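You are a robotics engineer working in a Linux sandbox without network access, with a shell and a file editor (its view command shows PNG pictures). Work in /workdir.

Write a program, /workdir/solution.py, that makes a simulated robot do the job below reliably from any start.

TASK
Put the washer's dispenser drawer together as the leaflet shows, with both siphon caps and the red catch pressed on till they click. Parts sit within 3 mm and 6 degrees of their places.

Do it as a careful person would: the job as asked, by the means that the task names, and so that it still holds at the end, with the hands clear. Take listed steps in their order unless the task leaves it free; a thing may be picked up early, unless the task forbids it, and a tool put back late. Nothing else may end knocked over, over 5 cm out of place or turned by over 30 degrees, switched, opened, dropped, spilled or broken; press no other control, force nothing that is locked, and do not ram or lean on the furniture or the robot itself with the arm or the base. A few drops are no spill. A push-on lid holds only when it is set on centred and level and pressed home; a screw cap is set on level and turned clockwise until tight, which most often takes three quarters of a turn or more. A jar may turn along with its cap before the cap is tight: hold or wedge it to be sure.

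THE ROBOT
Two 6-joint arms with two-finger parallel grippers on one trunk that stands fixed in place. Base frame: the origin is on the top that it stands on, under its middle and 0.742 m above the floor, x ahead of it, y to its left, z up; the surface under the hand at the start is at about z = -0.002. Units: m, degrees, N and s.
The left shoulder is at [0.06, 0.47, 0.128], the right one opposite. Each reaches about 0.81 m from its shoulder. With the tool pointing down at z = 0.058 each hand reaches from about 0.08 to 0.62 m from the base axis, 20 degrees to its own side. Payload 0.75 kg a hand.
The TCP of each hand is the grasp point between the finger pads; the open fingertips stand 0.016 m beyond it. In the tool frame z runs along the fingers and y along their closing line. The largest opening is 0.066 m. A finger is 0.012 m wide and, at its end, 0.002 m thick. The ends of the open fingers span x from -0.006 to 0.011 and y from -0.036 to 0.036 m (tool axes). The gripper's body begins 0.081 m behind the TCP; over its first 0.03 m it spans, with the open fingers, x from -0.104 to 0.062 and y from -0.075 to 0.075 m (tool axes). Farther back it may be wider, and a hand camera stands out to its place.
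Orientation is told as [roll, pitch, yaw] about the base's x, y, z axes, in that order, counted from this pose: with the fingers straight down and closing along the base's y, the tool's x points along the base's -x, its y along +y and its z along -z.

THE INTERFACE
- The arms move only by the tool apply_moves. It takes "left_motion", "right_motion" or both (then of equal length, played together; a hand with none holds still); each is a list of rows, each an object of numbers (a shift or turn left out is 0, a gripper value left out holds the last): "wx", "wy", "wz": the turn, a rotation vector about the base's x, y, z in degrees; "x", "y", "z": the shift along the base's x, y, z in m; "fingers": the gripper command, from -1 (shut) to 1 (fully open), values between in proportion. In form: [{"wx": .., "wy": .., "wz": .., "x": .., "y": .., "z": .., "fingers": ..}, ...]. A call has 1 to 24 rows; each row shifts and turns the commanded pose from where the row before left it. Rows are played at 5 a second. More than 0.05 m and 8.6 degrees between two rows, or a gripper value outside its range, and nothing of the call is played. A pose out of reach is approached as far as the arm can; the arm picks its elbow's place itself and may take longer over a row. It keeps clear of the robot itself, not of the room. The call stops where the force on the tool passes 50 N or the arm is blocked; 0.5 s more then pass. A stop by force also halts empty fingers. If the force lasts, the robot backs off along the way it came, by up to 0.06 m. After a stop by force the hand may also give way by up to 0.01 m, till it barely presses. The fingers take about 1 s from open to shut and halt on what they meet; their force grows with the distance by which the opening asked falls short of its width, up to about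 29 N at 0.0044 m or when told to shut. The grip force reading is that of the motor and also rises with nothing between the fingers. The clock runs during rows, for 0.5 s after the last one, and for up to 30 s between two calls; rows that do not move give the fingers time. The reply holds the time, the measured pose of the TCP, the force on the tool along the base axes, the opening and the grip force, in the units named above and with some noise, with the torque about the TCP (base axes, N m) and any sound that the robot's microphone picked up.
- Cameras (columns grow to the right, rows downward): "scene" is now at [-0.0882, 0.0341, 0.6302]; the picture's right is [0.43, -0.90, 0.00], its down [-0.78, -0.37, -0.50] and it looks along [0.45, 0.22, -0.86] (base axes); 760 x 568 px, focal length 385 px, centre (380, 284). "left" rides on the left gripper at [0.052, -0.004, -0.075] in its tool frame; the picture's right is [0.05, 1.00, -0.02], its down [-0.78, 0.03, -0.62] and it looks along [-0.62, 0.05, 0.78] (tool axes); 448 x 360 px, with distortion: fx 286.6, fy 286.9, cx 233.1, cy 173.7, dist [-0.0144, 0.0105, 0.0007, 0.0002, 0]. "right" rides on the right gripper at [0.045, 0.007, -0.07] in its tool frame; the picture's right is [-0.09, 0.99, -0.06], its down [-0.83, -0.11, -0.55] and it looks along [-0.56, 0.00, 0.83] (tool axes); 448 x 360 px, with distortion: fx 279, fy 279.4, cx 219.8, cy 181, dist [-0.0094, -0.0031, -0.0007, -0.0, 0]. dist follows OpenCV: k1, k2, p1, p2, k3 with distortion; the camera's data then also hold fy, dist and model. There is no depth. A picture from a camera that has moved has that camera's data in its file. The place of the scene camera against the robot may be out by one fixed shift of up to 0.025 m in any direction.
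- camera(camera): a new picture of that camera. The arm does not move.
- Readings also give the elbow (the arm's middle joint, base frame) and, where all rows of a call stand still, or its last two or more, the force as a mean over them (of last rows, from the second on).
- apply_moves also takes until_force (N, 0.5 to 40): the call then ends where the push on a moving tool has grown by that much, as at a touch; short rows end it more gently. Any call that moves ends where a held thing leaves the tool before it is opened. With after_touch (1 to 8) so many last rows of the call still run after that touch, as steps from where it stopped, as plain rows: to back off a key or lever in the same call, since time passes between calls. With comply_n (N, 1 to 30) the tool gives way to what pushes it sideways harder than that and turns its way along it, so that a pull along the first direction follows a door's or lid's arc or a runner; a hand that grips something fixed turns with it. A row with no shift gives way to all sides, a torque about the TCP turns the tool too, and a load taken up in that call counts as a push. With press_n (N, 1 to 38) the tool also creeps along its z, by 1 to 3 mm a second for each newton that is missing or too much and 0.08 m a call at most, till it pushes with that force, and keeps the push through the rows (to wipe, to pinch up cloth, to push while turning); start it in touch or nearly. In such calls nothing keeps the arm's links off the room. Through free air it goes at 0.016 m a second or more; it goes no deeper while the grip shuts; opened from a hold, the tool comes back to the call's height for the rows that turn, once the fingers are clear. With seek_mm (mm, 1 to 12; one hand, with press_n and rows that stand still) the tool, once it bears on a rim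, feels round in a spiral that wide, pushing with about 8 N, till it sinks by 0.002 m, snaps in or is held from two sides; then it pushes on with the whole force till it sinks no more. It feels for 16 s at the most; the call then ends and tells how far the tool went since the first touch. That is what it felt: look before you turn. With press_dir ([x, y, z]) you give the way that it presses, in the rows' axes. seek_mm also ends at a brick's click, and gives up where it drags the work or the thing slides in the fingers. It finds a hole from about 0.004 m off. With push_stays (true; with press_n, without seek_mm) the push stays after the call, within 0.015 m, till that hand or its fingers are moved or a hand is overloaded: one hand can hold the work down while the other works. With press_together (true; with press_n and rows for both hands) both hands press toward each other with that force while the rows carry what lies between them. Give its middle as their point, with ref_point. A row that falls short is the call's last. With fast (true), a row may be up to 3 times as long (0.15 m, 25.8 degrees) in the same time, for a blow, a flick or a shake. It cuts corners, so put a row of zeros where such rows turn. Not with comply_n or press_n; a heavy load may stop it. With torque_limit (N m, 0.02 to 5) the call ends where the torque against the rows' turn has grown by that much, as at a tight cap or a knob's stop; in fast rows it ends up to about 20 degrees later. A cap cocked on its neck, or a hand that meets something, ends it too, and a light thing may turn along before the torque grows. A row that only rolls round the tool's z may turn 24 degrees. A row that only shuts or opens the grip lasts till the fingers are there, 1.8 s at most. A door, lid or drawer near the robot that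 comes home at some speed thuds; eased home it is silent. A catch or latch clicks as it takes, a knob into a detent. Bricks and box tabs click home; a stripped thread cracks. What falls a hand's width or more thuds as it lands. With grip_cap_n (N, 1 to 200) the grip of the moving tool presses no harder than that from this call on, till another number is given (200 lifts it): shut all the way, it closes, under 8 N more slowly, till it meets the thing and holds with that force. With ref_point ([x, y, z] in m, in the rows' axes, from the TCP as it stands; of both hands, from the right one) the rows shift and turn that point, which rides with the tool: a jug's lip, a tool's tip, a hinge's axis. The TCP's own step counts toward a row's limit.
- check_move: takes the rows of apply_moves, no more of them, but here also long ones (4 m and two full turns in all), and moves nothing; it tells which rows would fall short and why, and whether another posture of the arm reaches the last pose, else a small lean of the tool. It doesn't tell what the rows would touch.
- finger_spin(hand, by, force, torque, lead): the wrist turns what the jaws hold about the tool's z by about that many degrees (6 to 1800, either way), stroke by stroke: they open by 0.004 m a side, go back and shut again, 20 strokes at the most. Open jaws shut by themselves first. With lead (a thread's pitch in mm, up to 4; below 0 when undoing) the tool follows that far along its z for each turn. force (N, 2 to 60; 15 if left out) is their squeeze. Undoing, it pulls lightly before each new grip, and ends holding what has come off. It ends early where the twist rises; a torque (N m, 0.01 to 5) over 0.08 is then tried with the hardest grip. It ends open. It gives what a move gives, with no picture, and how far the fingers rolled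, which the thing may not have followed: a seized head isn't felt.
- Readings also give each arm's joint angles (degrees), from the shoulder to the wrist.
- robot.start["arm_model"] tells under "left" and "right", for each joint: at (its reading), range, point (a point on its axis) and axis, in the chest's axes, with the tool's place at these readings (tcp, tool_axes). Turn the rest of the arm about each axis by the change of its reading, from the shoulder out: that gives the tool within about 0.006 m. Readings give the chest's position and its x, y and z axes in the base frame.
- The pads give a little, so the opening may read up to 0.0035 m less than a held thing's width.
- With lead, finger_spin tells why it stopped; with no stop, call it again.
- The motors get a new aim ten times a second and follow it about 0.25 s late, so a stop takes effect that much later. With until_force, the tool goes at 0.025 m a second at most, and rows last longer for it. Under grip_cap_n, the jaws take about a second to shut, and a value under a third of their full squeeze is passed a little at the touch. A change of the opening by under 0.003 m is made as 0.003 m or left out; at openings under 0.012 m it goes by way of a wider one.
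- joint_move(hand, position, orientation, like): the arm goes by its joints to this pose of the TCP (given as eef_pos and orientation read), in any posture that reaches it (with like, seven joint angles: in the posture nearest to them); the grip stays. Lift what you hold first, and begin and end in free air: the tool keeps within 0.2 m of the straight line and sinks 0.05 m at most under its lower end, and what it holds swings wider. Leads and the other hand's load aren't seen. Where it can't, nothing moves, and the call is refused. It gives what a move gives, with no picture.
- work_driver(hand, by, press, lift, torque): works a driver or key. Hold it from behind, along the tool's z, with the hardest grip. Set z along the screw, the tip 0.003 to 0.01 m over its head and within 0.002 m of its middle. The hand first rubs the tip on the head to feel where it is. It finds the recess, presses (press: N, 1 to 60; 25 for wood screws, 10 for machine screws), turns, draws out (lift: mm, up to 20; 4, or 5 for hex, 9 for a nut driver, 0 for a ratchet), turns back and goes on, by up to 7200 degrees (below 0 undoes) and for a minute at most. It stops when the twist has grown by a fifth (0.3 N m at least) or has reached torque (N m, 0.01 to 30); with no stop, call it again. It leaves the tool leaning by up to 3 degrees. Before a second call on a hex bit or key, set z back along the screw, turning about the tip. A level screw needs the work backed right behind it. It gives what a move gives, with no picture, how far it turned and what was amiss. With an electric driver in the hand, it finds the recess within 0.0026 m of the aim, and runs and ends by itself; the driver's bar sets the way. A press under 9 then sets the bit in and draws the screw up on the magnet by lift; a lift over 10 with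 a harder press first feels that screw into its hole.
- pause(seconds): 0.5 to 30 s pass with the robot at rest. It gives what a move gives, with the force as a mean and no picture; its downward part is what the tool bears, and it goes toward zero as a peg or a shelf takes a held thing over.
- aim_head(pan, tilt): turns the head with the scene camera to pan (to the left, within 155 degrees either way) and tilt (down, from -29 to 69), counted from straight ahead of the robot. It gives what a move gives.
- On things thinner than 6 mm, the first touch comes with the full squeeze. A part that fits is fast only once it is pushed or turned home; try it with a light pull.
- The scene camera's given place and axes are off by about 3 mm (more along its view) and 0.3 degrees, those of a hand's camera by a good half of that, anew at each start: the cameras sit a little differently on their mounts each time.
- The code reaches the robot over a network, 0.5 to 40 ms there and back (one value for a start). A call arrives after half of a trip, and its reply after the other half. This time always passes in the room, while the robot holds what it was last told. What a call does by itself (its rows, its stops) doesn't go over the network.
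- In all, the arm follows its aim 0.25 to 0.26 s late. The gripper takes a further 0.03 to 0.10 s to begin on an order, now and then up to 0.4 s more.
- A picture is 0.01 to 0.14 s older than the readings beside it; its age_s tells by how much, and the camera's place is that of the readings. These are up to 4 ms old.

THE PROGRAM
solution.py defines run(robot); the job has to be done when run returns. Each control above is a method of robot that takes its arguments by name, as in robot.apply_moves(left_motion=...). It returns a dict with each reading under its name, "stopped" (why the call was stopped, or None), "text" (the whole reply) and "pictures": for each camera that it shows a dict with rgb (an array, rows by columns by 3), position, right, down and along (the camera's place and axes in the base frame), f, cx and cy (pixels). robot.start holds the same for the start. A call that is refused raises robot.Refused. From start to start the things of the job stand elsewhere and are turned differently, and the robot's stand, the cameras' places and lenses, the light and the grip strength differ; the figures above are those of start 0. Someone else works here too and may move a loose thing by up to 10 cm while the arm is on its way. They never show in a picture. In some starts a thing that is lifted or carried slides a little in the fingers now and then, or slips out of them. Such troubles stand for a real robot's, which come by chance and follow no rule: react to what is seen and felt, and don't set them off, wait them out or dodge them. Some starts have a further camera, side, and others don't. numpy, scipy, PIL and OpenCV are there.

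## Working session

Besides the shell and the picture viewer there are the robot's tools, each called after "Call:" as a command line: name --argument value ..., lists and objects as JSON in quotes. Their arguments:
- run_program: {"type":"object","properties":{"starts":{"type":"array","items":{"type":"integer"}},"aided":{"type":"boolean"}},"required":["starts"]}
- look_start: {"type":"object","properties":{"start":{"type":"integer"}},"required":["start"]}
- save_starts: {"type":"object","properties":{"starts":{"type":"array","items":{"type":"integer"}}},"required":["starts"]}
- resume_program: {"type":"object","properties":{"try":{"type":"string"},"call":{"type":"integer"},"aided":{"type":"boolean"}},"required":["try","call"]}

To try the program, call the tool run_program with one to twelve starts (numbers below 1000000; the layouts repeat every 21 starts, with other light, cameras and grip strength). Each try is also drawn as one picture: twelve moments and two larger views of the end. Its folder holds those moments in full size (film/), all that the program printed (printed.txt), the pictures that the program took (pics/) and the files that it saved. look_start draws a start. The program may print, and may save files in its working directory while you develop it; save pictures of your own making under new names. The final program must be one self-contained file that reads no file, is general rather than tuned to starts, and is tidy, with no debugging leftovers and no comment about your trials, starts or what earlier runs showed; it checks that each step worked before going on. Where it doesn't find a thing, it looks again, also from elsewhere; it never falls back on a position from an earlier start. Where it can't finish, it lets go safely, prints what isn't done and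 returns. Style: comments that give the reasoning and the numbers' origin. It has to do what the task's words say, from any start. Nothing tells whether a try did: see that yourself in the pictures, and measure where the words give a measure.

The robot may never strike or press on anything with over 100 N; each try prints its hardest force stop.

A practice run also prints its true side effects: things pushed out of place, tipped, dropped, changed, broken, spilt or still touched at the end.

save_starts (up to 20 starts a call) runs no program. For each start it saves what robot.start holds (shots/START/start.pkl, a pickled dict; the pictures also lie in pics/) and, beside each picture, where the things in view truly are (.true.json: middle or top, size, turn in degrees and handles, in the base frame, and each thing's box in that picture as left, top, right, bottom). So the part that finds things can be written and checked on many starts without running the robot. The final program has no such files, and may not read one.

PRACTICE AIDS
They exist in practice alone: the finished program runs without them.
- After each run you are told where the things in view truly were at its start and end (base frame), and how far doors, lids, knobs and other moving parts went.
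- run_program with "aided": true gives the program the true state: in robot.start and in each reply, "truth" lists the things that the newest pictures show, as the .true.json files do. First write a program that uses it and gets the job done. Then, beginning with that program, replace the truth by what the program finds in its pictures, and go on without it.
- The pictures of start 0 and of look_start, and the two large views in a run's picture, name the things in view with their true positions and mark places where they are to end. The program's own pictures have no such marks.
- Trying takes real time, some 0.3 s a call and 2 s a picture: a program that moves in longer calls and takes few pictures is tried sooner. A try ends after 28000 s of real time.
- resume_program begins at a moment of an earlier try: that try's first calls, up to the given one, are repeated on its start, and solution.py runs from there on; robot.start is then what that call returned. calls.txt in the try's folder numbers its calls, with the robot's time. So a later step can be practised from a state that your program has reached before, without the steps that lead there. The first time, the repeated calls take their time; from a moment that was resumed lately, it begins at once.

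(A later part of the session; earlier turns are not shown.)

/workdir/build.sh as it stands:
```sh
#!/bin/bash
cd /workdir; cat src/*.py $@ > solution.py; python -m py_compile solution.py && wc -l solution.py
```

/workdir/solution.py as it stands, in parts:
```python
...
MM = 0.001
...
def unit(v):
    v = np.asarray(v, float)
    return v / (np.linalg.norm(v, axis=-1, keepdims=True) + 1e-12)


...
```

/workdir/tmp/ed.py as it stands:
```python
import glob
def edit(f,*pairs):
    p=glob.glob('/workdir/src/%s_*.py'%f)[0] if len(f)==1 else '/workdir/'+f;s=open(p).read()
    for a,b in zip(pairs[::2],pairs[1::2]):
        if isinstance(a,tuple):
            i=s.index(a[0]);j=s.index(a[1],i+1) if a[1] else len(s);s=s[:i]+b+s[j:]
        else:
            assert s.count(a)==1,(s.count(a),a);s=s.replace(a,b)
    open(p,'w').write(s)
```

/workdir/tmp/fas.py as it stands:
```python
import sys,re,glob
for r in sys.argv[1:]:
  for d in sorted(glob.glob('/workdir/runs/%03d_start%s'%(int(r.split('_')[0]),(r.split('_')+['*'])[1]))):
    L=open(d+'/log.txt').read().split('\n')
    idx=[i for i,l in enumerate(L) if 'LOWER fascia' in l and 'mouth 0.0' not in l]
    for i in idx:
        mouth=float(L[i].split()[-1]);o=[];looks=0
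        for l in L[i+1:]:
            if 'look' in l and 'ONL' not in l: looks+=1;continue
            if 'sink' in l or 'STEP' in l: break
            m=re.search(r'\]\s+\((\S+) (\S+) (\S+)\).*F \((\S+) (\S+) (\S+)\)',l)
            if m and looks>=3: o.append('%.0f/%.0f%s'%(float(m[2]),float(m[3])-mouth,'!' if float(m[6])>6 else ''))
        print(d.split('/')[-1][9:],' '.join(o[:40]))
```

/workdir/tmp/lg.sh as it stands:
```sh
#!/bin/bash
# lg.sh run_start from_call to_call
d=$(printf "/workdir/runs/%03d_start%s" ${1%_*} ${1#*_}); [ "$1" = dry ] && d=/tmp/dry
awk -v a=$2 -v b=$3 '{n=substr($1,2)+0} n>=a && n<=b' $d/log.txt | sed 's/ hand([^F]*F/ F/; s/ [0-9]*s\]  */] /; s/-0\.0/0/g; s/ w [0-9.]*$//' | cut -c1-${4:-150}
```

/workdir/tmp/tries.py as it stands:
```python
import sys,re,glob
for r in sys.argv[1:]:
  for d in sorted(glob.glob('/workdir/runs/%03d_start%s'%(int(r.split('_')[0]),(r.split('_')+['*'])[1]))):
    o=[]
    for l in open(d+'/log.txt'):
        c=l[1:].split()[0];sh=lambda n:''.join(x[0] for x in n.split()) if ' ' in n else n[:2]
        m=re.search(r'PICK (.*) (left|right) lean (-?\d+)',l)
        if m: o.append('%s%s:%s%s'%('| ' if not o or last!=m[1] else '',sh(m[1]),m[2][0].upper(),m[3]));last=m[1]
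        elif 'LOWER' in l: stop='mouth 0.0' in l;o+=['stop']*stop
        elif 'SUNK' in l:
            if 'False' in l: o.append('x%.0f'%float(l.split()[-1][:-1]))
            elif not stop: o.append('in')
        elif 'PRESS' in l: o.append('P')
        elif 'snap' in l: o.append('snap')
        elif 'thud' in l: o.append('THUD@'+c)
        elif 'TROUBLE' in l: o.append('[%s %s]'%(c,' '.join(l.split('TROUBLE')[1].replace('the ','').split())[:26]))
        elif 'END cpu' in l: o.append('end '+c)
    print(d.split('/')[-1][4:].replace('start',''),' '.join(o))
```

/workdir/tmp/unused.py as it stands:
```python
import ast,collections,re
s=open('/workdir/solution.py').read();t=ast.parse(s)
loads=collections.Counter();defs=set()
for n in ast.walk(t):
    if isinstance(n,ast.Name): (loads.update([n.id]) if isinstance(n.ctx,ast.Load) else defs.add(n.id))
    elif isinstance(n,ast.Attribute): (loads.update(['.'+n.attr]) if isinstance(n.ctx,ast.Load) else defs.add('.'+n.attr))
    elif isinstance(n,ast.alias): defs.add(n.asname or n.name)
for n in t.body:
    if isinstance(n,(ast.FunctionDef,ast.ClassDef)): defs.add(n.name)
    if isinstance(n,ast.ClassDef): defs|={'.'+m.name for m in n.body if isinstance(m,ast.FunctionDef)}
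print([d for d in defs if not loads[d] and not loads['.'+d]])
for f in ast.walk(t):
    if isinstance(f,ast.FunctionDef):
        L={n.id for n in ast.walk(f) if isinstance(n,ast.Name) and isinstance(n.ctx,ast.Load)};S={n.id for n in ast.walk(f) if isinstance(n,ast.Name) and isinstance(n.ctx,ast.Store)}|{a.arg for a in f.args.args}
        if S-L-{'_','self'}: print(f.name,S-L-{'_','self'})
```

Call:
run_program --starts '[231,232,233,234,235,236,237,238,239,240,241,246]' --aided true

```text
start 231: the program ran to its end; ended at 738 s after 619 calls; force stops 0; side effects: none; picture: runs/030_start231/film.png
truly, at the start (base frame, m): dispenser drawer middle [0.152, 0.225, 0.026], turned 25.0 degrees; softener insert middle [0.35, 0.165, 0.021], turned -172.0 degrees; bleach insert middle [0.355, 0.329, 0.021], turned 147.0 degrees; liquid gate middle [0.249, -0.031, 0.031], turned 117.0 degrees; fascia panel middle [0.299, -0.131, 0.033], turned -179.0 degrees; softener siphon cap middle [0.296, 0.489, 0.009], turned -176.0 degrees; bleach siphon cap middle [0.209, 0.501, 0.009], turned 54.0 degrees; release catch middle [0.158, -0.06, 0.007], turned -137.0 degrees; descaler sachets box middle [0.55, 0.7, 0.06], turned 159.0 degrees; dispenser drawer leaflet middle [0.542, 0.132, 0.125], turned -95.0 degrees
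truly, at the end (base frame, m): dispenser drawer middle [0.155, 0.224, 0.026], turned 25.0 degrees; softener insert middle [0.204, 0.199, 0.025], turned 25.0 degrees; bleach insert middle [0.174, 0.267, 0.025], turned -155.0 degrees; liquid gate middle [0.119, 0.232, 0.028], turned -155.0 degrees; fascia panel middle [0.198, 0.132, 0.036], turned 25.0 degrees; softener siphon cap middle [0.204, 0.199, 0.038], turned 25.0 degrees; bleach siphon cap middle [0.174, 0.267, 0.038], turned -127.0 degrees; release catch middle [0.154, 0.307, 0.04], turned -155.0 degrees; descaler sachets box middle [0.55, 0.7, 0.06], turned 159.0 degrees
snaps 3 thuds 0
VERDICT ok

start 232: the program ran to its end; ended at 684 s after 597 calls; force stops 0; side effects: none; picture: runs/030_start232/film.png
truly, at the start (base frame, m): dispenser drawer middle [0.267, 0.098, 0.021], turned 64.0 degrees; softener insert middle [0.438, 0.11, 0.017], turned -50.0 degrees; bleach insert middle [0.372, 0.321, 0.017], turned 44.0 degrees; liquid gate middle [0.22, -0.083, 0.025], turned 77.0 degrees; fascia panel middle [0.212, -0.337, 0.027], turned 89.0 degrees; softener siphon cap middle [0.235, 0.269, 0.005], turned 105.0 degrees; bleach siphon cap middle [0.42, 0.218, 0.005], turned 77.0 degrees; release catch middle [0.357, -0.051, 0.004], turned 117.0 degrees; slotted block middle [0.22, -0.083, 0.005], turned -103.0 degrees; dispenser drawer leaflet middle [0.625, -0.009, 0.122], turned -83.0 degrees
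truly, at the end (base frame, m): dispenser drawer middle [0.273, 0.092, 0.021], turned 65.0 degrees; softener insert middle [0.322, 0.104, 0.02], turned -115.0 degrees; bleach insert middle [0.261, 0.132, 0.02], turned -25.0 degrees; liquid gate middle [0.242, 0.078, 0.023], turned -115.0 degrees; fascia panel middle [0.357, 0.052, 0.03], turned 65.0 degrees; softener siphon cap middle [0.322, 0.104, 0.031], turned 65.0 degrees; bleach siphon cap middle [0.261, 0.132, 0.031], turned 65.0 degrees; release catch middle [0.223, 0.151, 0.033], turned 63.0 degrees; descaler sachets box middle [0.607, 0.558, 0.079], turned -118.0 degrees; slotted block middle [0.22, -0.083, 0.005], turned -103.0 degrees
snaps 3 thuds 0
VERDICT ok

start 233: the program ran to its end; ended at 581 s after 499 calls; force stops 0; side effects: none; picture: runs/030_start233/film.png
truly, at the start (base frame, m): dispenser drawer middle [0.139, 0.144, 0.021], turned 164.0 degrees; softener insert middle [0.322, -0.007, 0.016], turned -166.0 degrees; bleach insert middle [0.188, 0.323, 0.016], turned 106.0 degrees; liquid gate middle [0.328, 0.369, 0.025], turned 29.0 degrees; fascia panel middle [0.208, -0.021, 0.028], turned -122.0 degrees; softener siphon cap middle [0.309, 0.204, 0.004], turned -117.0 degrees; bleach siphon cap middle [0.3, 0.119, 0.004], turned -23.0 degrees; release catch middle [0.333, 0.428, 0.002], turned 174.0 degrees; slotted block middle [0.329, 0.35, 0.003], turned -154.0 degrees; dispenser drawer leaflet middle [0.56, 0.205, 0.122], turned -85.0 degrees
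truly, at the end (base frame, m): dispenser drawer middle [0.139, 0.14, 0.021], turned 163.0 degrees; softener insert middle [0.119, 0.19, 0.02], turned 163.0 degrees; bleach insert middle [0.097, 0.12, 0.02], turned -107.0 degrees; liquid gate middle [0.16, 0.109, 0.023], turned 163.0 degrees; fascia panel middle [0.167, 0.236, 0.031], turned 163.0 degrees; softener siphon cap middle [0.119, 0.19, 0.033], turned 164.0 degrees; bleach siphon cap middle [0.097, 0.12, 0.033], turned 162.0 degrees; release catch middle [0.085, 0.078, 0.035], turned -16.0 degrees; slotted block middle [0.329, 0.349, 0.003], turned -153.0 degrees; descaler sachets box middle [0.504, 0.656, 0.077], turned -113.0 degrees; dispenser drawer leaflet middle [0.56, 0.205, 0.122], turned -85.0 degrees
snaps 3 thuds 0
VERDICT ok

start 234: the program ran to its end; ended at 740 s after 634 calls; force stops 0; side effects: none; picture: runs/030_start234/film.png
truly, at the start (base frame, m): dispenser drawer middle [0.077, 0.145, 0.017], turned -99.0 degrees; softener insert middle [0.322, 0.264, 0.012], turned -91.0 degrees; bleach insert middle [0.183, 0.345, 0.012], turned 169.0 degrees; liquid gate middle [0.203, -0.02, 0.021], turned 95.0 degrees; fascia panel middle [0.231, -0.209, 0.024], turned -87.0 degrees; softener siphon cap middle [0.009, 0.298, 0.0], turned 166.0 degrees; bleach siphon cap middle [0.302, 0.07, 0.0], turned -39.0 degrees; release catch middle [0.437, -0.056, -0.001], turned 42.0 degrees; dispenser drawer leaflet middle [0.504, 0.297, 0.124], turned -100.0 degrees; descaler sachets box middle [0.562, 0.762, 0.076], turned -60.0 degrees
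truly, at the end (base frame, m): dispenser drawer middle [0.077, 0.144, 0.017], turned -99.0 degrees; softener insert middle [0.032, 0.118, 0.016], turned 81.0 degrees; bleach insert middle [0.101, 0.106, 0.016], turned -99.0 degrees; liquid gate middle [0.104, 0.167, 0.019], turned -99.0 degrees; fascia panel middle [-0.018, 0.158, 0.026], turned -99.0 degrees; softener siphon cap middle [0.032, 0.118, 0.028], turned 140.0 degrees; bleach siphon cap middle [0.101, 0.106, 0.028], turned -54.0 degrees; release catch middle [0.144, 0.1, 0.03], turned -100.0 degrees; dispenser drawer leaflet middle [0.504, 0.297, 0.124], turned -100.0 degrees; descaler sachets box middle [0.562, 0.762, 0.076], turned -60.0 degrees
snaps 3 thuds 0
VERDICT ok

start 235: the program ran to its end; ended at 570 s after 497 calls; force stops 0; side effects: none; picture: runs/030_start235/film.png
truly, at the start (base frame, m): dispenser drawer middle [0.405, 0.186, 0.018], turned -84.0 degrees; softener insert middle [0.247, 0.269, 0.013], turned -105.0 degrees; bleach insert middle [0.219, 0.059, 0.013], turned 81.0 degrees; liquid gate middle [0.388, 0.033, 0.022], turned 89.0 degrees; fascia panel middle [0.172, -0.089, 0.024], turned 25.0 degrees; softener siphon cap middle [0.265, 0.144, 0.001], turned -62.0 degrees; bleach siphon cap middle [0.156, 0.28, 0.001], turned 69.0 degrees; release catch middle [0.04, 0.192, 0.0], turned 72.0 degrees
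truly, at the end (base frame, m): dispenser drawer middle [0.417, 0.179, 0.018], turned -84.0 degrees; softener insert middle [0.381, 0.141, 0.017], turned 96.0 degrees; liquid gate middle [0.437, 0.209, 0.02], turned 96.0 degrees; fascia panel middle [0.32, 0.169, 0.027], turned -84.0 degrees; descaler sachets box middle [0.539, 0.696, 0.025], turned -46.0 degrees
snaps 3 thuds 0
VERDICT ok

start 236: the program ran to its end; ended at 777 s after 672 calls; force stops 0; side effects: none; picture: runs/030_start236/film.png
truly, at the start (base frame, m): dispenser drawer middle [0.434, 0.186, 0.028], turned 174.0 degrees; softener insert middle [0.297, -0.082, 0.023], turned 175.0 degrees; bleach insert middle [0.279, 0.455, 0.023], turned 116.0 degrees; liquid gate middle [0.229, 0.203, 0.032], turned -85.0 degrees; fascia panel middle [0.152, -0.233, 0.035], turned -117.0 degrees; softener siphon cap middle [0.243, 0.037, 0.009], turned 74.0 degrees; bleach siphon cap middle [0.362, 0.375, 0.009], turned 160.0 degrees; release catch middle [0.422, -0.059, 0.008], turned 10.0 degrees; slotted block middle [0.229, 0.203, 0.009], turned 95.0 degrees
truly, at the end (base frame, m): dispenser drawer middle [0.435, 0.186, 0.028], turned 175.0 degrees; softener insert middle [0.404, 0.233, 0.027], turned -5.0 degrees; bleach insert middle [0.397, 0.156, 0.027], turned -95.0 degrees; liquid gate middle [0.463, 0.158, 0.03], turned -5.0 degrees; fascia panel middle [0.445, 0.292, 0.038], turned 175.0 degrees; softener siphon cap middle [0.404, 0.233, 0.04], turned -170.0 degrees; bleach siphon cap middle [0.397, 0.156, 0.04], turned -170.0 degrees; release catch middle [0.392, 0.109, 0.042], turned 175.0 degrees; slotted block middle [0.229, 0.203, 0.009], turned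 95.0 degrees
snaps 3 thuds 0
VERDICT ok

start 237: the program ran to its end; ended at 634 s after 554 calls; force stops 0; side effects: none; picture: runs/030_start237/film.png
truly, at the start (base frame, m): dispenser drawer middle [0.272, 0.07, 0.023], turned -131.0 degrees; softener insert middle [0.382, 0.267, 0.018], turned 141.0 degrees; bleach insert middle [0.351, -0.108, 0.018], turned -100.0 degrees; liquid gate middle [0.45, 0.134, 0.027], turned 133.0 degrees; fascia panel middle [0.201, -0.125, 0.029], turned -167.0 degrees; softener siphon cap middle [0.247, 0.261, 0.007], turned 41.0 degrees; bleach siphon cap middle [0.201, 0.338, 0.007], turned -142.0 degrees; release catch middle [0.392, -0.311, 0.005], turned -148.0 degrees; slotted block middle [0.45, 0.134, 0.006], turned -47.0 degrees; dispenser drawer leaflet middle [0.64, 0.075, 0.128], turned -92.0 degrees
truly, at the end (base frame, m): dispenser drawer middle [0.276, 0.067, 0.023], turned -131.0 degrees; softener insert middle [0.227, 0.068, 0.022], turned -131.0 degrees; bleach insert middle [0.276, 0.024, 0.022], turned 49.0 degrees; liquid gate middle [0.31, 0.073, 0.025], turned -131.0 degrees; fascia panel middle [0.206, 0.128, 0.032], turned -131.0 degrees; softener siphon cap middle [0.227, 0.068, 0.033], turned -130.0 degrees; bleach siphon cap middle [0.276, 0.024, 0.033], turned 34.0 degrees; descaler sachets box middle [0.639, 0.54, 0.061], turned 137.0 degrees; slotted block middle [0.45, 0.134, 0.006], turned -48.0 degrees
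snaps 3 thuds 0
VERDICT ok

start 238: the program ran to its end; ended at 782 s after 661 calls; force stops 0; side effects: none; picture: runs/030_start238/film.png
truly, at the start (base frame, m): dispenser drawer middle [0.189, 0.167, 0.019], turned -100.0 degrees; softener insert middle [0.258, -0.004, 0.014], turned -61.0 degrees; bleach insert middle [0.245, 0.363, 0.014], turned 3.0 degrees; liquid gate middle [0.374, -0.067, 0.023], turned 82.0 degrees; fascia panel middle [0.388, 0.08, 0.026], turned -9.0 degrees; softener siphon cap middle [0.449, 0.368, 0.001], turned -3.0 degrees; bleach siphon cap middle [0.42, 0.241, 0.001], turned 124.0 degrees; release catch middle [0.116, 0.053, -0.001], turned 20.0 degrees; dispenser drawer leaflet middle [0.647, 0.118, 0.118], turned -88.0 degrees; descaler sachets box middle [0.611, 0.653, 0.073], turned -105.0 degrees
truly, at the end (base frame, m): dispenser drawer middle [0.193, 0.163, 0.019], turned -100.0 degrees; softener insert middle [0.145, 0.135, 0.018], turned 80.0 degrees; bleach insert middle [0.218, 0.123, 0.018], turned -100.0 degrees; liquid gate middle [0.223, 0.188, 0.021], turned 80.0 degrees; fascia panel middle [0.091, 0.181, 0.029], turned -100.0 degrees; softener siphon cap middle [0.145, 0.135, 0.03], turned -26.0 degrees; bleach siphon cap middle [0.218, 0.123, 0.03], turned 6.0 degrees; release catch middle [0.264, 0.115, 0.033], turned 80.0 degrees; descaler sachets box middle [0.611, 0.653, 0.073], turned -105.0 degrees; slotted block middle [0.374, -0.067, 0.0], turned -98.0 degrees
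TA the grip on the catch missed
snaps 3 thuds 0
VERDICT ok

start 239: the program ran to its end; ended at 739 s after 632 calls; force stops 0; side effects: none; picture: runs/030_start239/film.png
truly, at the start (base frame, m): dispenser drawer middle [0.447, 0.187, 0.028], turned 47.0 degrees; softener insert middle [0.26, 0.245, 0.023], turned -63.0 degrees; bleach insert middle [0.234, 0.541, 0.023], turned -10.0 degrees; liquid gate middle [0.401, -0.057, 0.032], turned -119.0 degrees; fascia panel middle [0.148, -0.122, 0.034], turned -173.0 degrees; softener siphon cap middle [0.35, 0.51, 0.01], turned -23.0 degrees; bleach siphon cap middle [0.27, 0.117, 0.01], turned 62.0 degrees; release catch middle [0.289, -0.097, 0.008], turned 29.0 degrees
truly, at the end (base frame, m): dispenser drawer middle [0.429, 0.218, 0.028], turned 27.0 degrees; softener insert middle [0.478, 0.195, 0.027], turned 27.0 degrees; bleach insert middle [0.446, 0.26, 0.027], turned 117.0 degrees; liquid gate middle [0.392, 0.226, 0.03], turned -153.0 degrees; fascia panel middle [0.475, 0.127, 0.037], turned 27.0 degrees; softener siphon cap middle [0.478, 0.195, 0.039], turned 174.0 degrees; bleach siphon cap middle [0.446, 0.26, 0.039], turned -154.0 degrees; release catch middle [0.425, 0.302, 0.041], turned -153.0 degrees
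snaps 3 thuds 0
VERDICT ok

start 240: the program ran to its end; ended at 720 s after 610 calls; force stops 0; side effects: none; picture: runs/030_start240/film.png
truly, at the start (base frame, m): dispenser drawer middle [0.193, 0.163, 0.02], turned -29.0 degrees; softener insert middle [0.266, 0.457, 0.015], turned -49.0 degrees; bleach insert middle [0.414, 0.322, 0.015], turned 130.0 degrees; liquid gate middle [0.397, 0.002, 0.023], turned 86.0 degrees; fascia panel middle [0.253, -0.058, 0.026], turned 125.0 degrees; softener siphon cap middle [0.15, 0.334, 0.003], turned 82.0 degrees; bleach siphon cap middle [0.404, 0.16, 0.003], turned 159.0 degrees; release catch middle [0.392, 0.234, 0.001], turned 49.0 degrees; slotted block middle [0.397, 0.002, 0.002], turned -94.0 degrees; dispenser drawer leaflet middle [0.602, 0.32, 0.124], turned -79.0 degrees
truly, at the end (base frame, m): dispenser drawer middle [0.194, 0.164, 0.02], turned -30.0 degrees; softener insert middle [0.202, 0.112, 0.019], turned 150.0 degrees; bleach insert middle [0.237, 0.172, 0.019], turned 60.0 degrees; liquid gate middle [0.182, 0.197, 0.022], turned 150.0 degrees; fascia panel middle [0.146, 0.08, 0.029], turned -30.0 degrees; softener siphon cap middle [0.202, 0.112, 0.03], turned -15.0 degrees; bleach siphon cap middle [0.237, 0.172, 0.03], turned -13.0 degrees; release catch middle [0.26, 0.21, 0.032], turned -30.0 degrees; dispenser drawer leaflet middle [0.602, 0.32, 0.124], turned -79.0 degrees
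snaps 3 thuds 0
VERDICT ok

start 241: the program ran to its end; ended at 679 s after 605 calls; force stops 0; side effects: none; picture: runs/030_start241/film.png
truly, at the start (base frame, m): dispenser drawer middle [0.399, 0.006, 0.022], turned 75.0 degrees; softener insert middle [0.169, 0.146, 0.016], turned 106.0 degrees; bleach insert middle [0.333, 0.28, 0.016], turned -144.0 degrees; liquid gate middle [0.266, -0.134, 0.026], turned 46.0 degrees; fascia panel middle [0.121, -0.081, 0.028], turned 77.0 degrees; softener siphon cap middle [0.341, -0.307, 0.003], turned -112.0 degrees; bleach siphon cap middle [0.449, 0.403, 0.003], turned 97.0 degrees; release catch middle [0.223, 0.032, 0.002], turned 40.0 degrees; slotted block middle [0.266, -0.134, 0.003], turned -134.0 degrees; descaler sachets box middle [0.644, 0.495, 0.074], turned -121.0 degrees; dispenser drawer leaflet middle [0.669, 0.068, 0.118], turned -88.0 degrees
truly, at the end (base frame, m): dispenser drawer middle [0.377, -0.023, 0.022], turned 57.0 degrees; softener insert middle [0.434, -0.017, 0.02], turned 57.0 degrees; bleach insert middle [0.37, 0.023, 0.02], turned 147.0 degrees; liquid gate middle [0.339, -0.034, 0.024], turned 57.0 degrees; fascia panel middle [0.465, -0.081, 0.031], turned 57.0 degrees; softener siphon cap middle [0.434, -0.017, 0.033], turned -125.0 degrees; bleach siphon cap middle [0.37, 0.023, 0.033], turned 57.0 degrees; release catch middle [0.33, 0.051, 0.035], turned 56.0 degrees; slotted block middle [0.266, -0.134, 0.003], turned -134.0 degrees; descaler sachets box middle [0.644, 0.495, 0.074], turned -121.0 degrees
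snaps 3 thuds 0
VERDICT ok

start 246: the program ran to its end; ended at 800 s after 685 calls; force stops 0; side effects: none; picture: runs/030_start246/film.png
truly, at the start (base frame, m): dispenser drawer middle [0.4, 0.106, 0.027], turned 104.0 degrees; softener insert middle [0.186, 0.289, 0.022], turned 86.0 degrees; bleach insert middle [0.083, 0.293, 0.022], turned 123.0 degrees; liquid gate middle [0.352, -0.08, 0.031], turned 89.0 degrees; fascia panel middle [0.168, -0.227, 0.034], turned -38.0 degrees; softener siphon cap middle [0.204, 0.038, 0.009], turned -85.0 degrees; bleach siphon cap middle [0.358, 0.244, 0.009], turned 92.0 degrees; release catch middle [0.43, 0.3, 0.007], turned -139.0 degrees; slotted block middle [0.352, -0.08, 0.008], turned -91.0 degrees; dispenser drawer leaflet middle [0.609, 0.154, 0.123], turned -84.0 degrees
truly, at the end (base frame, m): dispenser drawer middle [0.373, 0.124, 0.027], turned 103.0 degrees; softener insert middle [0.408, 0.167, 0.026], turned 103.0 degrees; bleach insert middle [0.335, 0.151, 0.026], turned 103.0 degrees; liquid gate middle [0.356, 0.089, 0.029], turned 102.0 degrees; fascia panel middle [0.475, 0.147, 0.037], turned 103.0 degrees; softener siphon cap middle [0.408, 0.167, 0.039], turned 178.0 degrees; bleach siphon cap middle [0.335, 0.151, 0.039], turned 178.0 degrees; release catch middle [0.289, 0.141, 0.041], turned 103.0 degrees; descaler sachets box middle [0.512, 0.674, 0.075], turned -117.0 degrees; slotted block middle [0.352, -0.08, 0.008], turned -91.0 degrees
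snaps 3 thuds 0
VERDICT ok
```

```bash
cd /workdir/tmp && python fas.py 30; python tries.py 30; grep -h "END" ../runs/030_start*/log.txt | grep -v cpu | awk '{$1="";$2="";$3="";print}' | sort | head -90 | paste - - - | cut -c1-200
```

```text
231 -4/6 -3/2 -2/2 2/3 2/1 2/-1 2/-3 1/-4! 1/-4! 1/-4! 1/-4! 1/-4! 0/-4! 0/-4! 1/-4! 1/-4! 1/-4! 1/-4! 1/-4! 1/-4! 2/-7 2/-10 2/-12
232 -5/11 -4/9 -4/6 -4/1 -4/7 -3/5 -3/1 -2/7 -4/-0 -2/-0 -3/6 -3/6 -3/-0 -3/8 -4/3 -3/3 -1/3 0/3 0/-2 1/-4 1/-7 1/-10 1/-13
233 -4/8 -4/6 -3/5 -3/2 -2/6 -3/4 -3/3 -1/1 1/1 2/-2 2/-4 2/-6 2/-9 1/-11
234 -3/8 -5/7 -4/4 -3/2 -0/2 1/3 1/0 1/-3 1/-6 2/-8 2/-11 1/-13
235 -3/9 -2/7 -3/4 -3/4 -4/2 -1/2 1/2 1/-0 2/-3 2/-3! 3/-3 3/-3 3/-3 2/-5 3/-8 2/-10 2/-13
236 -4/10 -3/8 -4/5 -3/2 -4/6 -4/5 -3/2 -1/4 0/2 1/-1 1/-3 1/-4! 1/-4 0/-5 1/-7 1/-10 0/-14
237 -3/5 -4/2 -4/0 -5/8 -4/8 -4/2 -3/6 -4/5 -4/2 -1/3 0/3 0/0 1/-4 0/-6 0/-7 1/-8 1/-9 2/-10 2/-14
238 -3/8 -4/3 -3/3 -0/2 -0/2 1/-0 1/-3 1/-5 1/-7 1/-9 2/-10 2/-12
239 -4/6 -4/6 -4/2 -0/2 2/2 2/-1 3/-5 2/-8 2/-10 3/-11 2/-12
240 -4/10 -4/6 -4/4 -4/3 -3/8 -3/5 -3/5 -4/2 -3/6 -4/1 -3/7 -3/4 -4/8 -3/5 -3/4 -3/3 -1/2 1/2 1/-0 2/-4 2/-5 2/-8 2/-11 2/-13
241 -2/8 -3/4 -4/4 -4/7 -4/4 -4/1 -3/5 -3/3 -4/3 -3/7 -4/7 -3/2 -4/2 -1/3 -0/4 -0/1 0/-1 0/-1 0/-2 0/-3 0/-4 -0/-3 0/-4 0/-5 0/-7 0/-7 1/-8 1/-11
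246 -4/7 -3/6 -2/3 -4/4 -4/9 -4/5 -4/5 -4/5 -3/8 -4/7 -3/5 -3/2 -3/6 -3/2 -3/2 -2/6 -2/20 -3/10 -4/9 -3/4 -5/3 -2/2 -0/4 -0/1 -0/1 0/0 -0/-2 0/-3 0/-3 -0/-4 0/-6 1/-7 2/-8 1/-10 1/-12
231 | ga:L-12 in | ca:L-90 stop ca:L40 in snap | bi:L0 in | si:L0 in | bc:L0 stop bc:L40 in P snap | sc:L-45 in P snap | fa:R0 stop fa:L0 in end 518
232 | ga:L-24 x30 in | ca:R-90 stop ca:L40 in P snap | bi:L0 in | si:L0 in | bc:L40 in snap | sc:L90 stop sc:L40 in snap | fa:R-24 in end 502
233 | ga:L-12 in | ca:L40 in P snap | bi:L0 in | si:L0 in | bc:L45 snap in | sc:L40 snap in | fa:L0 in end 413
234 | ga:L-12 in | ca:R-90 stop ca:L40 in P snap | bi:L12 in | si:L0 in | bc:L35 in P snap | sc:L45 in P snap | fa:R0 stop fa:L0 in end 534
235 | ga:L-12 in | ca:L35 in snap | bi:L0 in | si:L0 in | bc:L45 snap in | sc:L40 snap in | fa:L12 in end 408
236 | ga:L-24 in | ca:R45 in snap | bi:L0 in | si:L24 in | bc:L-90 stop bc:L40 in P snap | sc:L90 stop sc:L40 in P snap | fa:R0 stop fa:L0 in end 549
237 | ga:L-12 in | ca:R40 in snap | bi:R24 in | si:L0 in | bc:L45 in P snap | sc:L40 in P snap | fa:R34 in end 462
238 | ga:L-24 in | ca:R40 [114 grip on catch missed] ca:L-90 stop ca:L35 in P snap | bi:L0 in | si:L0 in | bc:L-90 stop bc:L40 in P snap | sc:L40 in P snap | fa:L0 in end 542
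239 | ga:L-24 in | ca:R40 stop ca:L0 in snap | bi:L0 in | si:L-12 in | bc:L40 in P snap | sc:L40 in P snap | dr:L0 | fa:R0 stop fa:L34 in end 526
240 | ga:L-24 in | ca:L-90 stop ca:L40 in snap | bi:L0 in | si:L0 in | bc:L-90 stop bc:L40 in snap | sc:L70 stop sc:L40 in P snap | fa:L-12 in end 508
241 | ga:L-34 in | ca:L-90 stop ca:L40 in snap | bi:L12 in | si:L34 in | bc:L40 in P snap | sc:R40 in P snap | dr:R0 | fa:R-24 in end 506
246 | ga:L-34 in | ca:L35 snap in | bi:L0 in | si:L0 in | bc:L90 stop bc:L40 in P snap | sc:L35 in P snap | dr:L12 | fa:R0 stop fa:L24 in end 577
   bleach insert (-0.0 0.1 0.0) 0 0	   bleach insert (-0.3 -0.5 -0.1) 0 0	   bleach insert (-0.3 -1.3 0.0) 0 0
   bleach insert (-0.4 -0.7 0.0) 0 0	   bleach insert (-1.0 0.7 0.1) 0 0	   bleach insert (-1.1 -1.2 -0.9) 0 0
   bleach insert (0.3 -1.1 -0.0) 0 0	   bleach insert (0.3 0.9 -0.0) 0 0	   bleach insert (0.8 -0.2 -0.1) 0 0
   bleach insert (1.0 -0.3 -0.0) 0 0	   bleach insert (1.1 0.2 0.0) 0 0	   bleach insert (1.1 0.3 -0.0) 0 0
   bleach siphon cap (-0.0 0.1 -0.9) 0 0	   bleach siphon cap (-0.3 -0.5 -0.7) 0 0	   bleach siphon cap (-0.3 -1.3 -0.7) 0 0
   bleach siphon cap (-0.4 -0.7 0.1) 0 0	   bleach siphon cap (-1.0 0.7 -0.2) 0 0	   bleach siphon cap (-1.1 -1.2 -1.1) 0 0
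   bleach siphon cap (0.3 -1.1 -1.1) 0 0	   bleach siphon cap (0.3 0.9 0.5) 0 0	   bleach siphon cap (0.8 -0.2 -0.7) 0 0
   bleach siphon cap (1.0 -0.3 -0.3) 0 0	   bleach siphon cap (1.1 0.2 0.4) 0 0	   bleach siphon cap (1.1 0.3 -0.1) 0 0
   fascia panel (-0.0 -0.1 -0.0) 0 1	   fascia panel (-0.1 0.3 -0.0) 0 1	   fascia panel (-0.2 0.5 -0.5) 0 0
   fascia panel (-0.3 -0.1 -0.9) 0 1	   fascia panel (-0.5 -0.6 -0.1) 0 1	   fascia panel (-0.7 0.2 -0.3) 0 0
   fascia panel (-0.7 0.2 -1.2) 0 1	   fascia panel (-0.8 -0.1 0.0) 0 1	   fascia panel (0.1 -0.5 0.2) 0 1
   fascia panel (0.4 0.2 -0.4) 0 0	   fascia panel (1.0 0.4 -0.3) 0 1	   fascia panel (1.3 0.2 0.3) 0 1
   liquid gate (-0.3 -0.1 0.1) 0 0	   liquid gate (-0.4 0.0 -0.0) 0 0	   liquid gate (-0.4 0.9 -0.1) 0 0
   liquid gate (-0.5 -1.2 -0.0) 0 0	   liquid gate (-0.6 0.0 -0.0) 0 0	   liquid gate (-0.7 0.1 -0.1) -1 0
   liquid gate (0.0 0.4 -0.1) 0 0	   liquid gate (0.1 0.0 0.0) 0 0	   liquid gate (0.1 1.1 -0.1) 0 0
   liquid gate (0.5 0.5 0.1) 0 0	   liquid gate (0.6 0.4 0.1) 0 0	   liquid gate (0.7 -0.2 0.1) 0 0
   release catch (-0.1 -0.5 -0.1) 0 0	   release catch (-0.1 0.1 -0.9) 0 0	   release catch (-0.2 0.3 -0.5) 0 0
   release catch (-0.4 0.1 -0.7) 0 0	   release catch (-0.5 -0.4 0.0) 1 0	   release catch (0.0 -0.1 -1.2) 0 0
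   release catch (0.2 -0.1 -1.0) 0 0	   release catch (0.2 -0.3 -0.5) 0 0	   release catch (0.3 0.4 -0.5) -1 0
   release catch (0.6 0.2 -1.8) -1 0	   release catch (0.8 0.2 -1.0) -2 0	   release catch (1.3 -0.2 -1.5) 0 0
   softener insert (-0.2 1.0 -0.1) 0 0	   softener insert (-0.3 -0.5 -0.0) 0 0	   softener insert (-0.4 -1.5 0.0) 0 0
   softener insert (-1.2 0.1 0.1) 0 0	   softener insert (-1.3 -0.6 0.0) 0 0	   softener insert (-1.3 -0.7 0.0) 0 0
   softener insert (0.0 -0.4 -0.0) 0 0	   softener insert (0.0 -0.9 -0.0) 0 0	   softener insert (0.1 -0.9 -0.1) 0 0
   softener insert (0.2 -0.8 -0.9) 0 0	   softener insert (0.8 0.4 0.0) 0 0	   softener insert (0.8 0.8 -0.0) 0 0
   softener siphon cap (-0.2 1.0 -0.7) 0 0	   softener siphon cap (-0.3 -0.5 0.5) 0 0	   softener siphon cap (-0.4 -1.5 0.4) 0 0
   softener siphon cap (-1.2 0.1 -0.2) 0 0	   softener siphon cap (-1.3 -0.6 -0.7) 0 0	   softener siphon cap (-1.3 -0.7 0.1) 0 0
   softener siphon cap (0.0 -0.4 -0.1) 0 0	   softener siphon cap (0.0 -0.9 -1.1) 0 0	   softener siphon cap (0.1 -0.9 -0.7) 0 0
   softener siphon cap (0.2 -0.8 -1.1) 0 0	   softener siphon cap (0.8 0.4 -0.9) 0 0	   softener siphon cap (0.8 0.8 -0.3) 0 0
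```

```bash
cd /workdir/tmp && n=$(grep "LOWER fascia" ../runs/030_start231/log.txt | tail -1 | cut -c2-4); ./lg.sh 30_231 $((n+8)) $((n+40)) 120;  n=$(grep "LOWER fascia" ../runs/030_start246/log.txt | tail -1 | cut -c2-4); ./lg.sh 30_246 $((n+8)) $((n+34)) 120
```

```text
[471] look l drawer 0.72/211/0 sI 0.78/332/3 bI 0.93/238/1 block 0.90/69/1 gate 0.65/75/2 sC 0.78/151/1 bC 0.76/89/1 
[472] look r drawer 0.76/171/0 fascia 0.73/334/4 
[473] (-0.4 -3.6 54.4)(0.1 0.2 -0.1) F (3.5 -7.2 0.3)
[474] (0 -3.0 50.3)(0.1 0.3 -0.1) F (0.7 -1.3 2.5)
[475] (-0.1 -1.5 50.0)(-0.2 0.1 0.0) F (2.0 -6.2 -1.2)
[476] (0.1 1.7 51.2)(0.0 0.1 0.0) F (3.0 -7.0 -0.9)
[477] (0.1 1.8 49.1)(-0.1 0.1 0.0) F (-0.1 -2.2 2.0)
[478] (0.1 2.3 47.6)(-0.1 0.1 0.0) F (1.3 -2.2 2.7)
[479] (-0.9 2.2 45.0)(-0.1 0.1 0.1) F (0.2 -0.3 3.3)
[480] (-0.7 1.4 44.7)(-0.3 0.1 0.0) F (-0.2 -2.1 10.4)
[481] (-0.6 1.4 44.6)(-0.3 0.1 -0.2) F (-2.1 -0.5 9.1)
[482] (-0.7 0.9 44.6)(-0.3 0.3 -0.3) F (-1.6 -2.1 12.5)
[483] (-0.5 0.7 44.5)(-0.4 0.1 -0.1) F (-1.1 -1.3 8.2)
[484] (-0.5 0.6 44.5)(-0.4 0.1 -0.1) F (1.5 -3.2 12.1)
[485] (-0.4 0.4 44.4)(-0.4 -0.1 -0.1) F (1.6 -2.2 11.2)
[486] (-0.5 0.4 44.4)(-0.5 -0.1 -0.1) F (2.1 -1.6 9.9)
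[487] (-1.2 0.6 44.5)(-0.4 0 0.1) F (1.8 1.7 6.1)
[488] (-1.3 0.7 44.5)(-0.4 0 0.1) F (1.2 -1.2 8.5)
[489] (-1.4 0.7 44.3)(-0.5 -0.1 0.0) F (1.5 -4.3 12.1)
[490] (-1.7 0.8 44.4)(-0.5 0.3 -0.3) F (0.2 -1.6 11.3)
[491] (-1.4 0.8 44.4)(-0.5 0.2 0.0) F (-2.0 -0.6 7.0)
[492] (-1.2 1.3 44.3)(-0.4 0.2 -0.5) F (-1.8 0.5 9.0)
[493] (3.7 2.1 41.4)(-0.1 -0.1 -0.2) F (0.0 -0.6 2.3)
[494] (4.0 2.4 38.8)(-0.2 0.2 -0.2) F (-0.4 -0.9 2.4)
[495] (3.7 1.6 36.8)(-0.1 0.2 0.0) F (-0.3 -0.9 3.1)
[495] sink
[496] look l drawer 0.58/98/23 sI 0.81/327/1 bI 0.94/207/20 sC 0.86/135/1 bC 0.61/52/4 
[497] look r drawer 0.67/169/8 fascia 0.80/349/2 MISSED ['bleach insert']
[498] (2.5 1.9 33.8)(0.1 0.3 0.2) F (2.8 -4.9 0.9)
[499] (3.9 1.7 30.6)(0.0 -0.1 -0.2) F (0.4 -1.2 3.1)
[500] (2.8 1.7 27.1)(-0.2 0.3 0.2) F (1.3 -1.3 3.7)
[501] (3.6 2.0 23.2)(0.3 -0.1 0.0) F (-0.1 2.2 -0.3)
[502] (2.8 1.7 22.7)(0.2 0.3 0.0) F (1.5 -5.1 0.1)
[503] (3.0 2.7 17.6)(0.1 -0.1 0.0) F (0.2 -1.1 2.8)
[512] (0.4 -3.9 60.1)(-0.1 -0.1 -0.1) F (0.3 0.0 0.9)
[513] look l sI 0.69/95/0 bI 0.73/43/0 gate 0.68/31/9 
[514] look r drawer 0.53/381/2 fascia 0.54/297/2 sI 0.78/210/0 bI 0.88/386/1 gate 0.65/179/1 sC 0.78/111/1 bC 0.89/181/4
[515] (0.6 -4.5 56.6)(0.1 0 0.2) F (9.0 -5.1 -0.1)
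[516] (-0.9 -3.3 55.8)(-0.1 0.3 -0.2) F (3.3 0.1 0.5)
[517] (-0.1 -2.4 52.5)(0.1 0.1 -0.3) F (0.6 -0.9 2.3)
[518] (-0.5 -4.5 54.0)(-0.2 0.1 0.1) F (-6.3 3.0 -2.0)
[519] (0.5 -4.2 59.2)(-0.1 0 0.2) F (3.5 -2.3 -3.1)
[520] (0.9 -3.8 55.2)(-0.2 0.1 0.3) F (2.0 -1.3 1.9)
[521] (0.6 -3.6 54.7)(0.2 -0.1 0.1) F (-7.3 3.8 -1.7)
[522] (-0.9 -4.3 55.2)(-0.1 0.2 0.1) F (0.0 -0.1 1.6)
[523] (0.9 -3.0 58.0)(0.3 -0.3 0.2) F (0.3 -0.7 -4.2)
[524] (0.7 -3.5 56.6)(0.3 -0.2 0.2) F (9.1 -5.2 -0.8)
[525] (0.3 -2.9 54.6)(0.1 -0.2 0.2) F (6.7 -4.5 -0.5)
[526] (-0.6 -3.3 52.4)(0.0 0 0) F (0.7 -0.3 1.8)
[527] (1.8 -3.4 56.2)(0.2 -0.1 0.3) F (0.5 -0.1 -4.6)
[528] (1.1 -3.4 51.9)(-0.1 0.1 -0.2) F (-4.1 2.5 -0.7)
[529] (1.0 -2.8 51.6)(0.1 0 -0.1) F (-6.0 4.1 -1.6)
[530] (1.3 -2.3 55.9)(0.3 -0.1 0.1) F (-0.5 -0.2 -5.1)
[531] (1.4 -2.3 69.8)(0.2 -0.1 0.1) F (1.0 -0.3 -4.1)
[532] look l sI 0.70/94/2 bI 0.69/49/0 gate 0.77/64/2 
[533] look r drawer 0.52/356/8 fascia 0.59/345/1 sI 0.77/210/2 bI 0.88/386/2 gate 0.65/181/2 sC 0.78/112/1 bC 0.89/181/4
[534] (1.4 -2.9 60.0)(0.2 -0.2 -0.1) F (-1.0 0.7 1.1)
[535] look l sI 0.64/92/0 bI 0.75/48/0 gate 0.68/136/14 
[536] look r drawer 0.53/377/3 fascia 0.53/292/2 sI 0.78/210/0 bI 0.88/386/1 gate 0.64/174/1 sC 0.78/111/1 bC 0.89/181/4
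[537] (-0.2 -4.5 58.5)(-0.1 0 -0.2) F (8.3 -5.4 -0.6)
[538] (-0.2 -3.2 53.7)(0 0.2 -0.3) F (4.4 -2.0 0.9)
```

```bash
cd /workdir/tmp && python - <<'E'
from ed import edit
edit('j','for _ in range(16):','for moves in itertools.count():','            elif centred:\n','            elif centred or moves > 14:\n',
 'and 2 mm more, up against a wall. Then bear down lightly and, while','and 2.5 mm more, up against a wall. Then bear down lightly and, while',
 'unit(aside) * 2 * MM','unit(aside) * 2.5 * MM')
E
cd .. && ./build.sh && awk 'length($0)>108' solution.py; python tmp/unused.py; sed -n 1,60p solution.py
```

```text
2429 solution.py
['run', '_', '.__init__', '.__getitem__']
"""Puts the washer's dispenser drawer together in the leaflet's order: gate, catch, the two
inserts, the two siphon caps, fascia.

The fits have about a millimetre of play, while the arms' readings are millimetres and degrees
off. So everything is steered by the hands' cameras: the edges of simple models of the parts are
fitted to each picture, and one filter keeps both the parts' poses and the arms' errors.

Job.advance looks at how things stand and does the one thing that a step needs next: search,
pick, turn the part over, insert or press. Whatever goes wrong raises Trouble and leads back
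there, so a part that was moved or has slipped is simply found and taken again.
"""

import collections
import copy
import functools
import itertools
import math
import re

import cv2
import numpy as np
from scipy import ndimage
from scipy.spatial import ConvexHull
from scipy.spatial.transform import Rotation

MM = 0.001
DEG = math.pi / 180
UP = np.array([0.0, 0.0, 1.0])


# ----------------------------------------------------------------------------------------
# Poses (4 x 4 matrices, metres and radians)
# ----------------------------------------------------------------------------------------

def unit(v):
    v = np.asarray(v, float)
    return v / (np.linalg.norm(v, axis=-1, keepdims=True) + 1e-12)


def turn(vector):
    """Rotation matrix of a rotation vector."""
    return cv2.Rodrigues(np.asarray(vector, float))[0]


def turn_vector(matrix):
    return Rotation.from_matrix(matrix).as_rotvec()


def turn_x(a):
    c, s = math.cos(a), math.sin(a)
    return np.array([[1, 0, 0], [0, c, -s], [0, s, c]])


def turn_y(a):
    c, s = math.cos(a), math.sin(a)
    return np.array([[c, 0, s], [0, 1, 0], [-s, 0, c]])


def turn_z(a):
    c, s = math.cos(a), math.sin(a)
```

```bash
cd /workdir && grep -n -i -E "trial|tried|earlier run|starts?\b|measured|debug|TODO|print\(|open\(" solution.py | cut -c1-150; cp -r src src_031
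```

```text
145:    def __init__(self, start, hand):
146:        model = start["arm_model"][hand]
149:        self.shoulder = np.array(model["point"][1]) + [0, 0, start["chest position"][2]]
542:        """How well the picture at uv (samples x trials x 2) shows each sample's edge."""
586:    def __init__(self, picture, model, scale, guess, spread, others=(), start=None,
588:        self.pose = guess if start is None else start
625:    start = guess
630:            start = nudged(guess, spread @ to_pixels.T @ np.linalg.solve(scatter + np.eye(2), shift))
631:    return Fit(picture, model, scale, guess, spread, others, start)
659:    # widens with the load on the shoulder and elbow gears. Measured with slow small steps.
665:        start = robot.start
667:        self.chain = Chain(start, hand)
668:        self.bracket = inverse(read_pose(start, hand)) @ Picture(start["pictures"][hand]).told
675:        self._read(start)
679:        """At the start and after a stop, the commanded pose is the one that the arm hangs from."""
801:        start = self.tool()
802:        way = difference(T, start)
804:        path = [self.joints_for(nudged(start, way * k / n)) for k in range(1, n + 1)]
995:        """Start a thing's estimate afresh: on the table, on another thing or in a hand."""
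1130:            starts = [(0.003 * slide + 0.002 * abs(pivot),
1136:            starts = [(0, before)]
1138:        for handicap, thing.pose in starts:
1139:            trial = self.fit(view, thing, play, search=not handicap)
1140:            if trial.good and trial.support - handicap > best[0]:
1141:                best = (trial.support - handicap, thing.pose, trial)
1200:            trials = []
1204:                trials.append((merit, fit.share, thing.pose))
1205:            ours, share, _ = trials.pop()
1206:            theirs, their_share, rival = max(trials, key=lambda trial: trial[0])
1273:            # way that it stands best gets a head start.
1299:        centre, starts, best = model.shape.middle * self.scale, [thing.last_seen] * 4, (0.68,)
1303:            starts += [T for _, T in view.guesses(model, rest, self.scale, self.table, taken)[:2]]
1304:        for start in starts * 100:
1306:                rotation = turn_z(heading(start[:3, 0]) + chance.normal(0, 10 * DEG)) \
1309:                rotation = turn(chance.laplace(0, 15 * DEG, 3)) @ start[:3, :3]
1310:            place = apply(start, centre) + chance.normal(0, 0.02, 3)
2000:        start, end = clear_over(arm.tool()), clear_over(T)
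2003:        if start[2, 3] > arm.tool()[2, 3]:
2004:            arm.move(start)
2373:                print("The %s sits in its place, but no click was heard." % step.name)
2411:            print("Trying again:", trouble)
2425:        print("Not fitted (%s): %s" % (reason, undone))
2429:        print("The hands couldn't be taken clear.")
```

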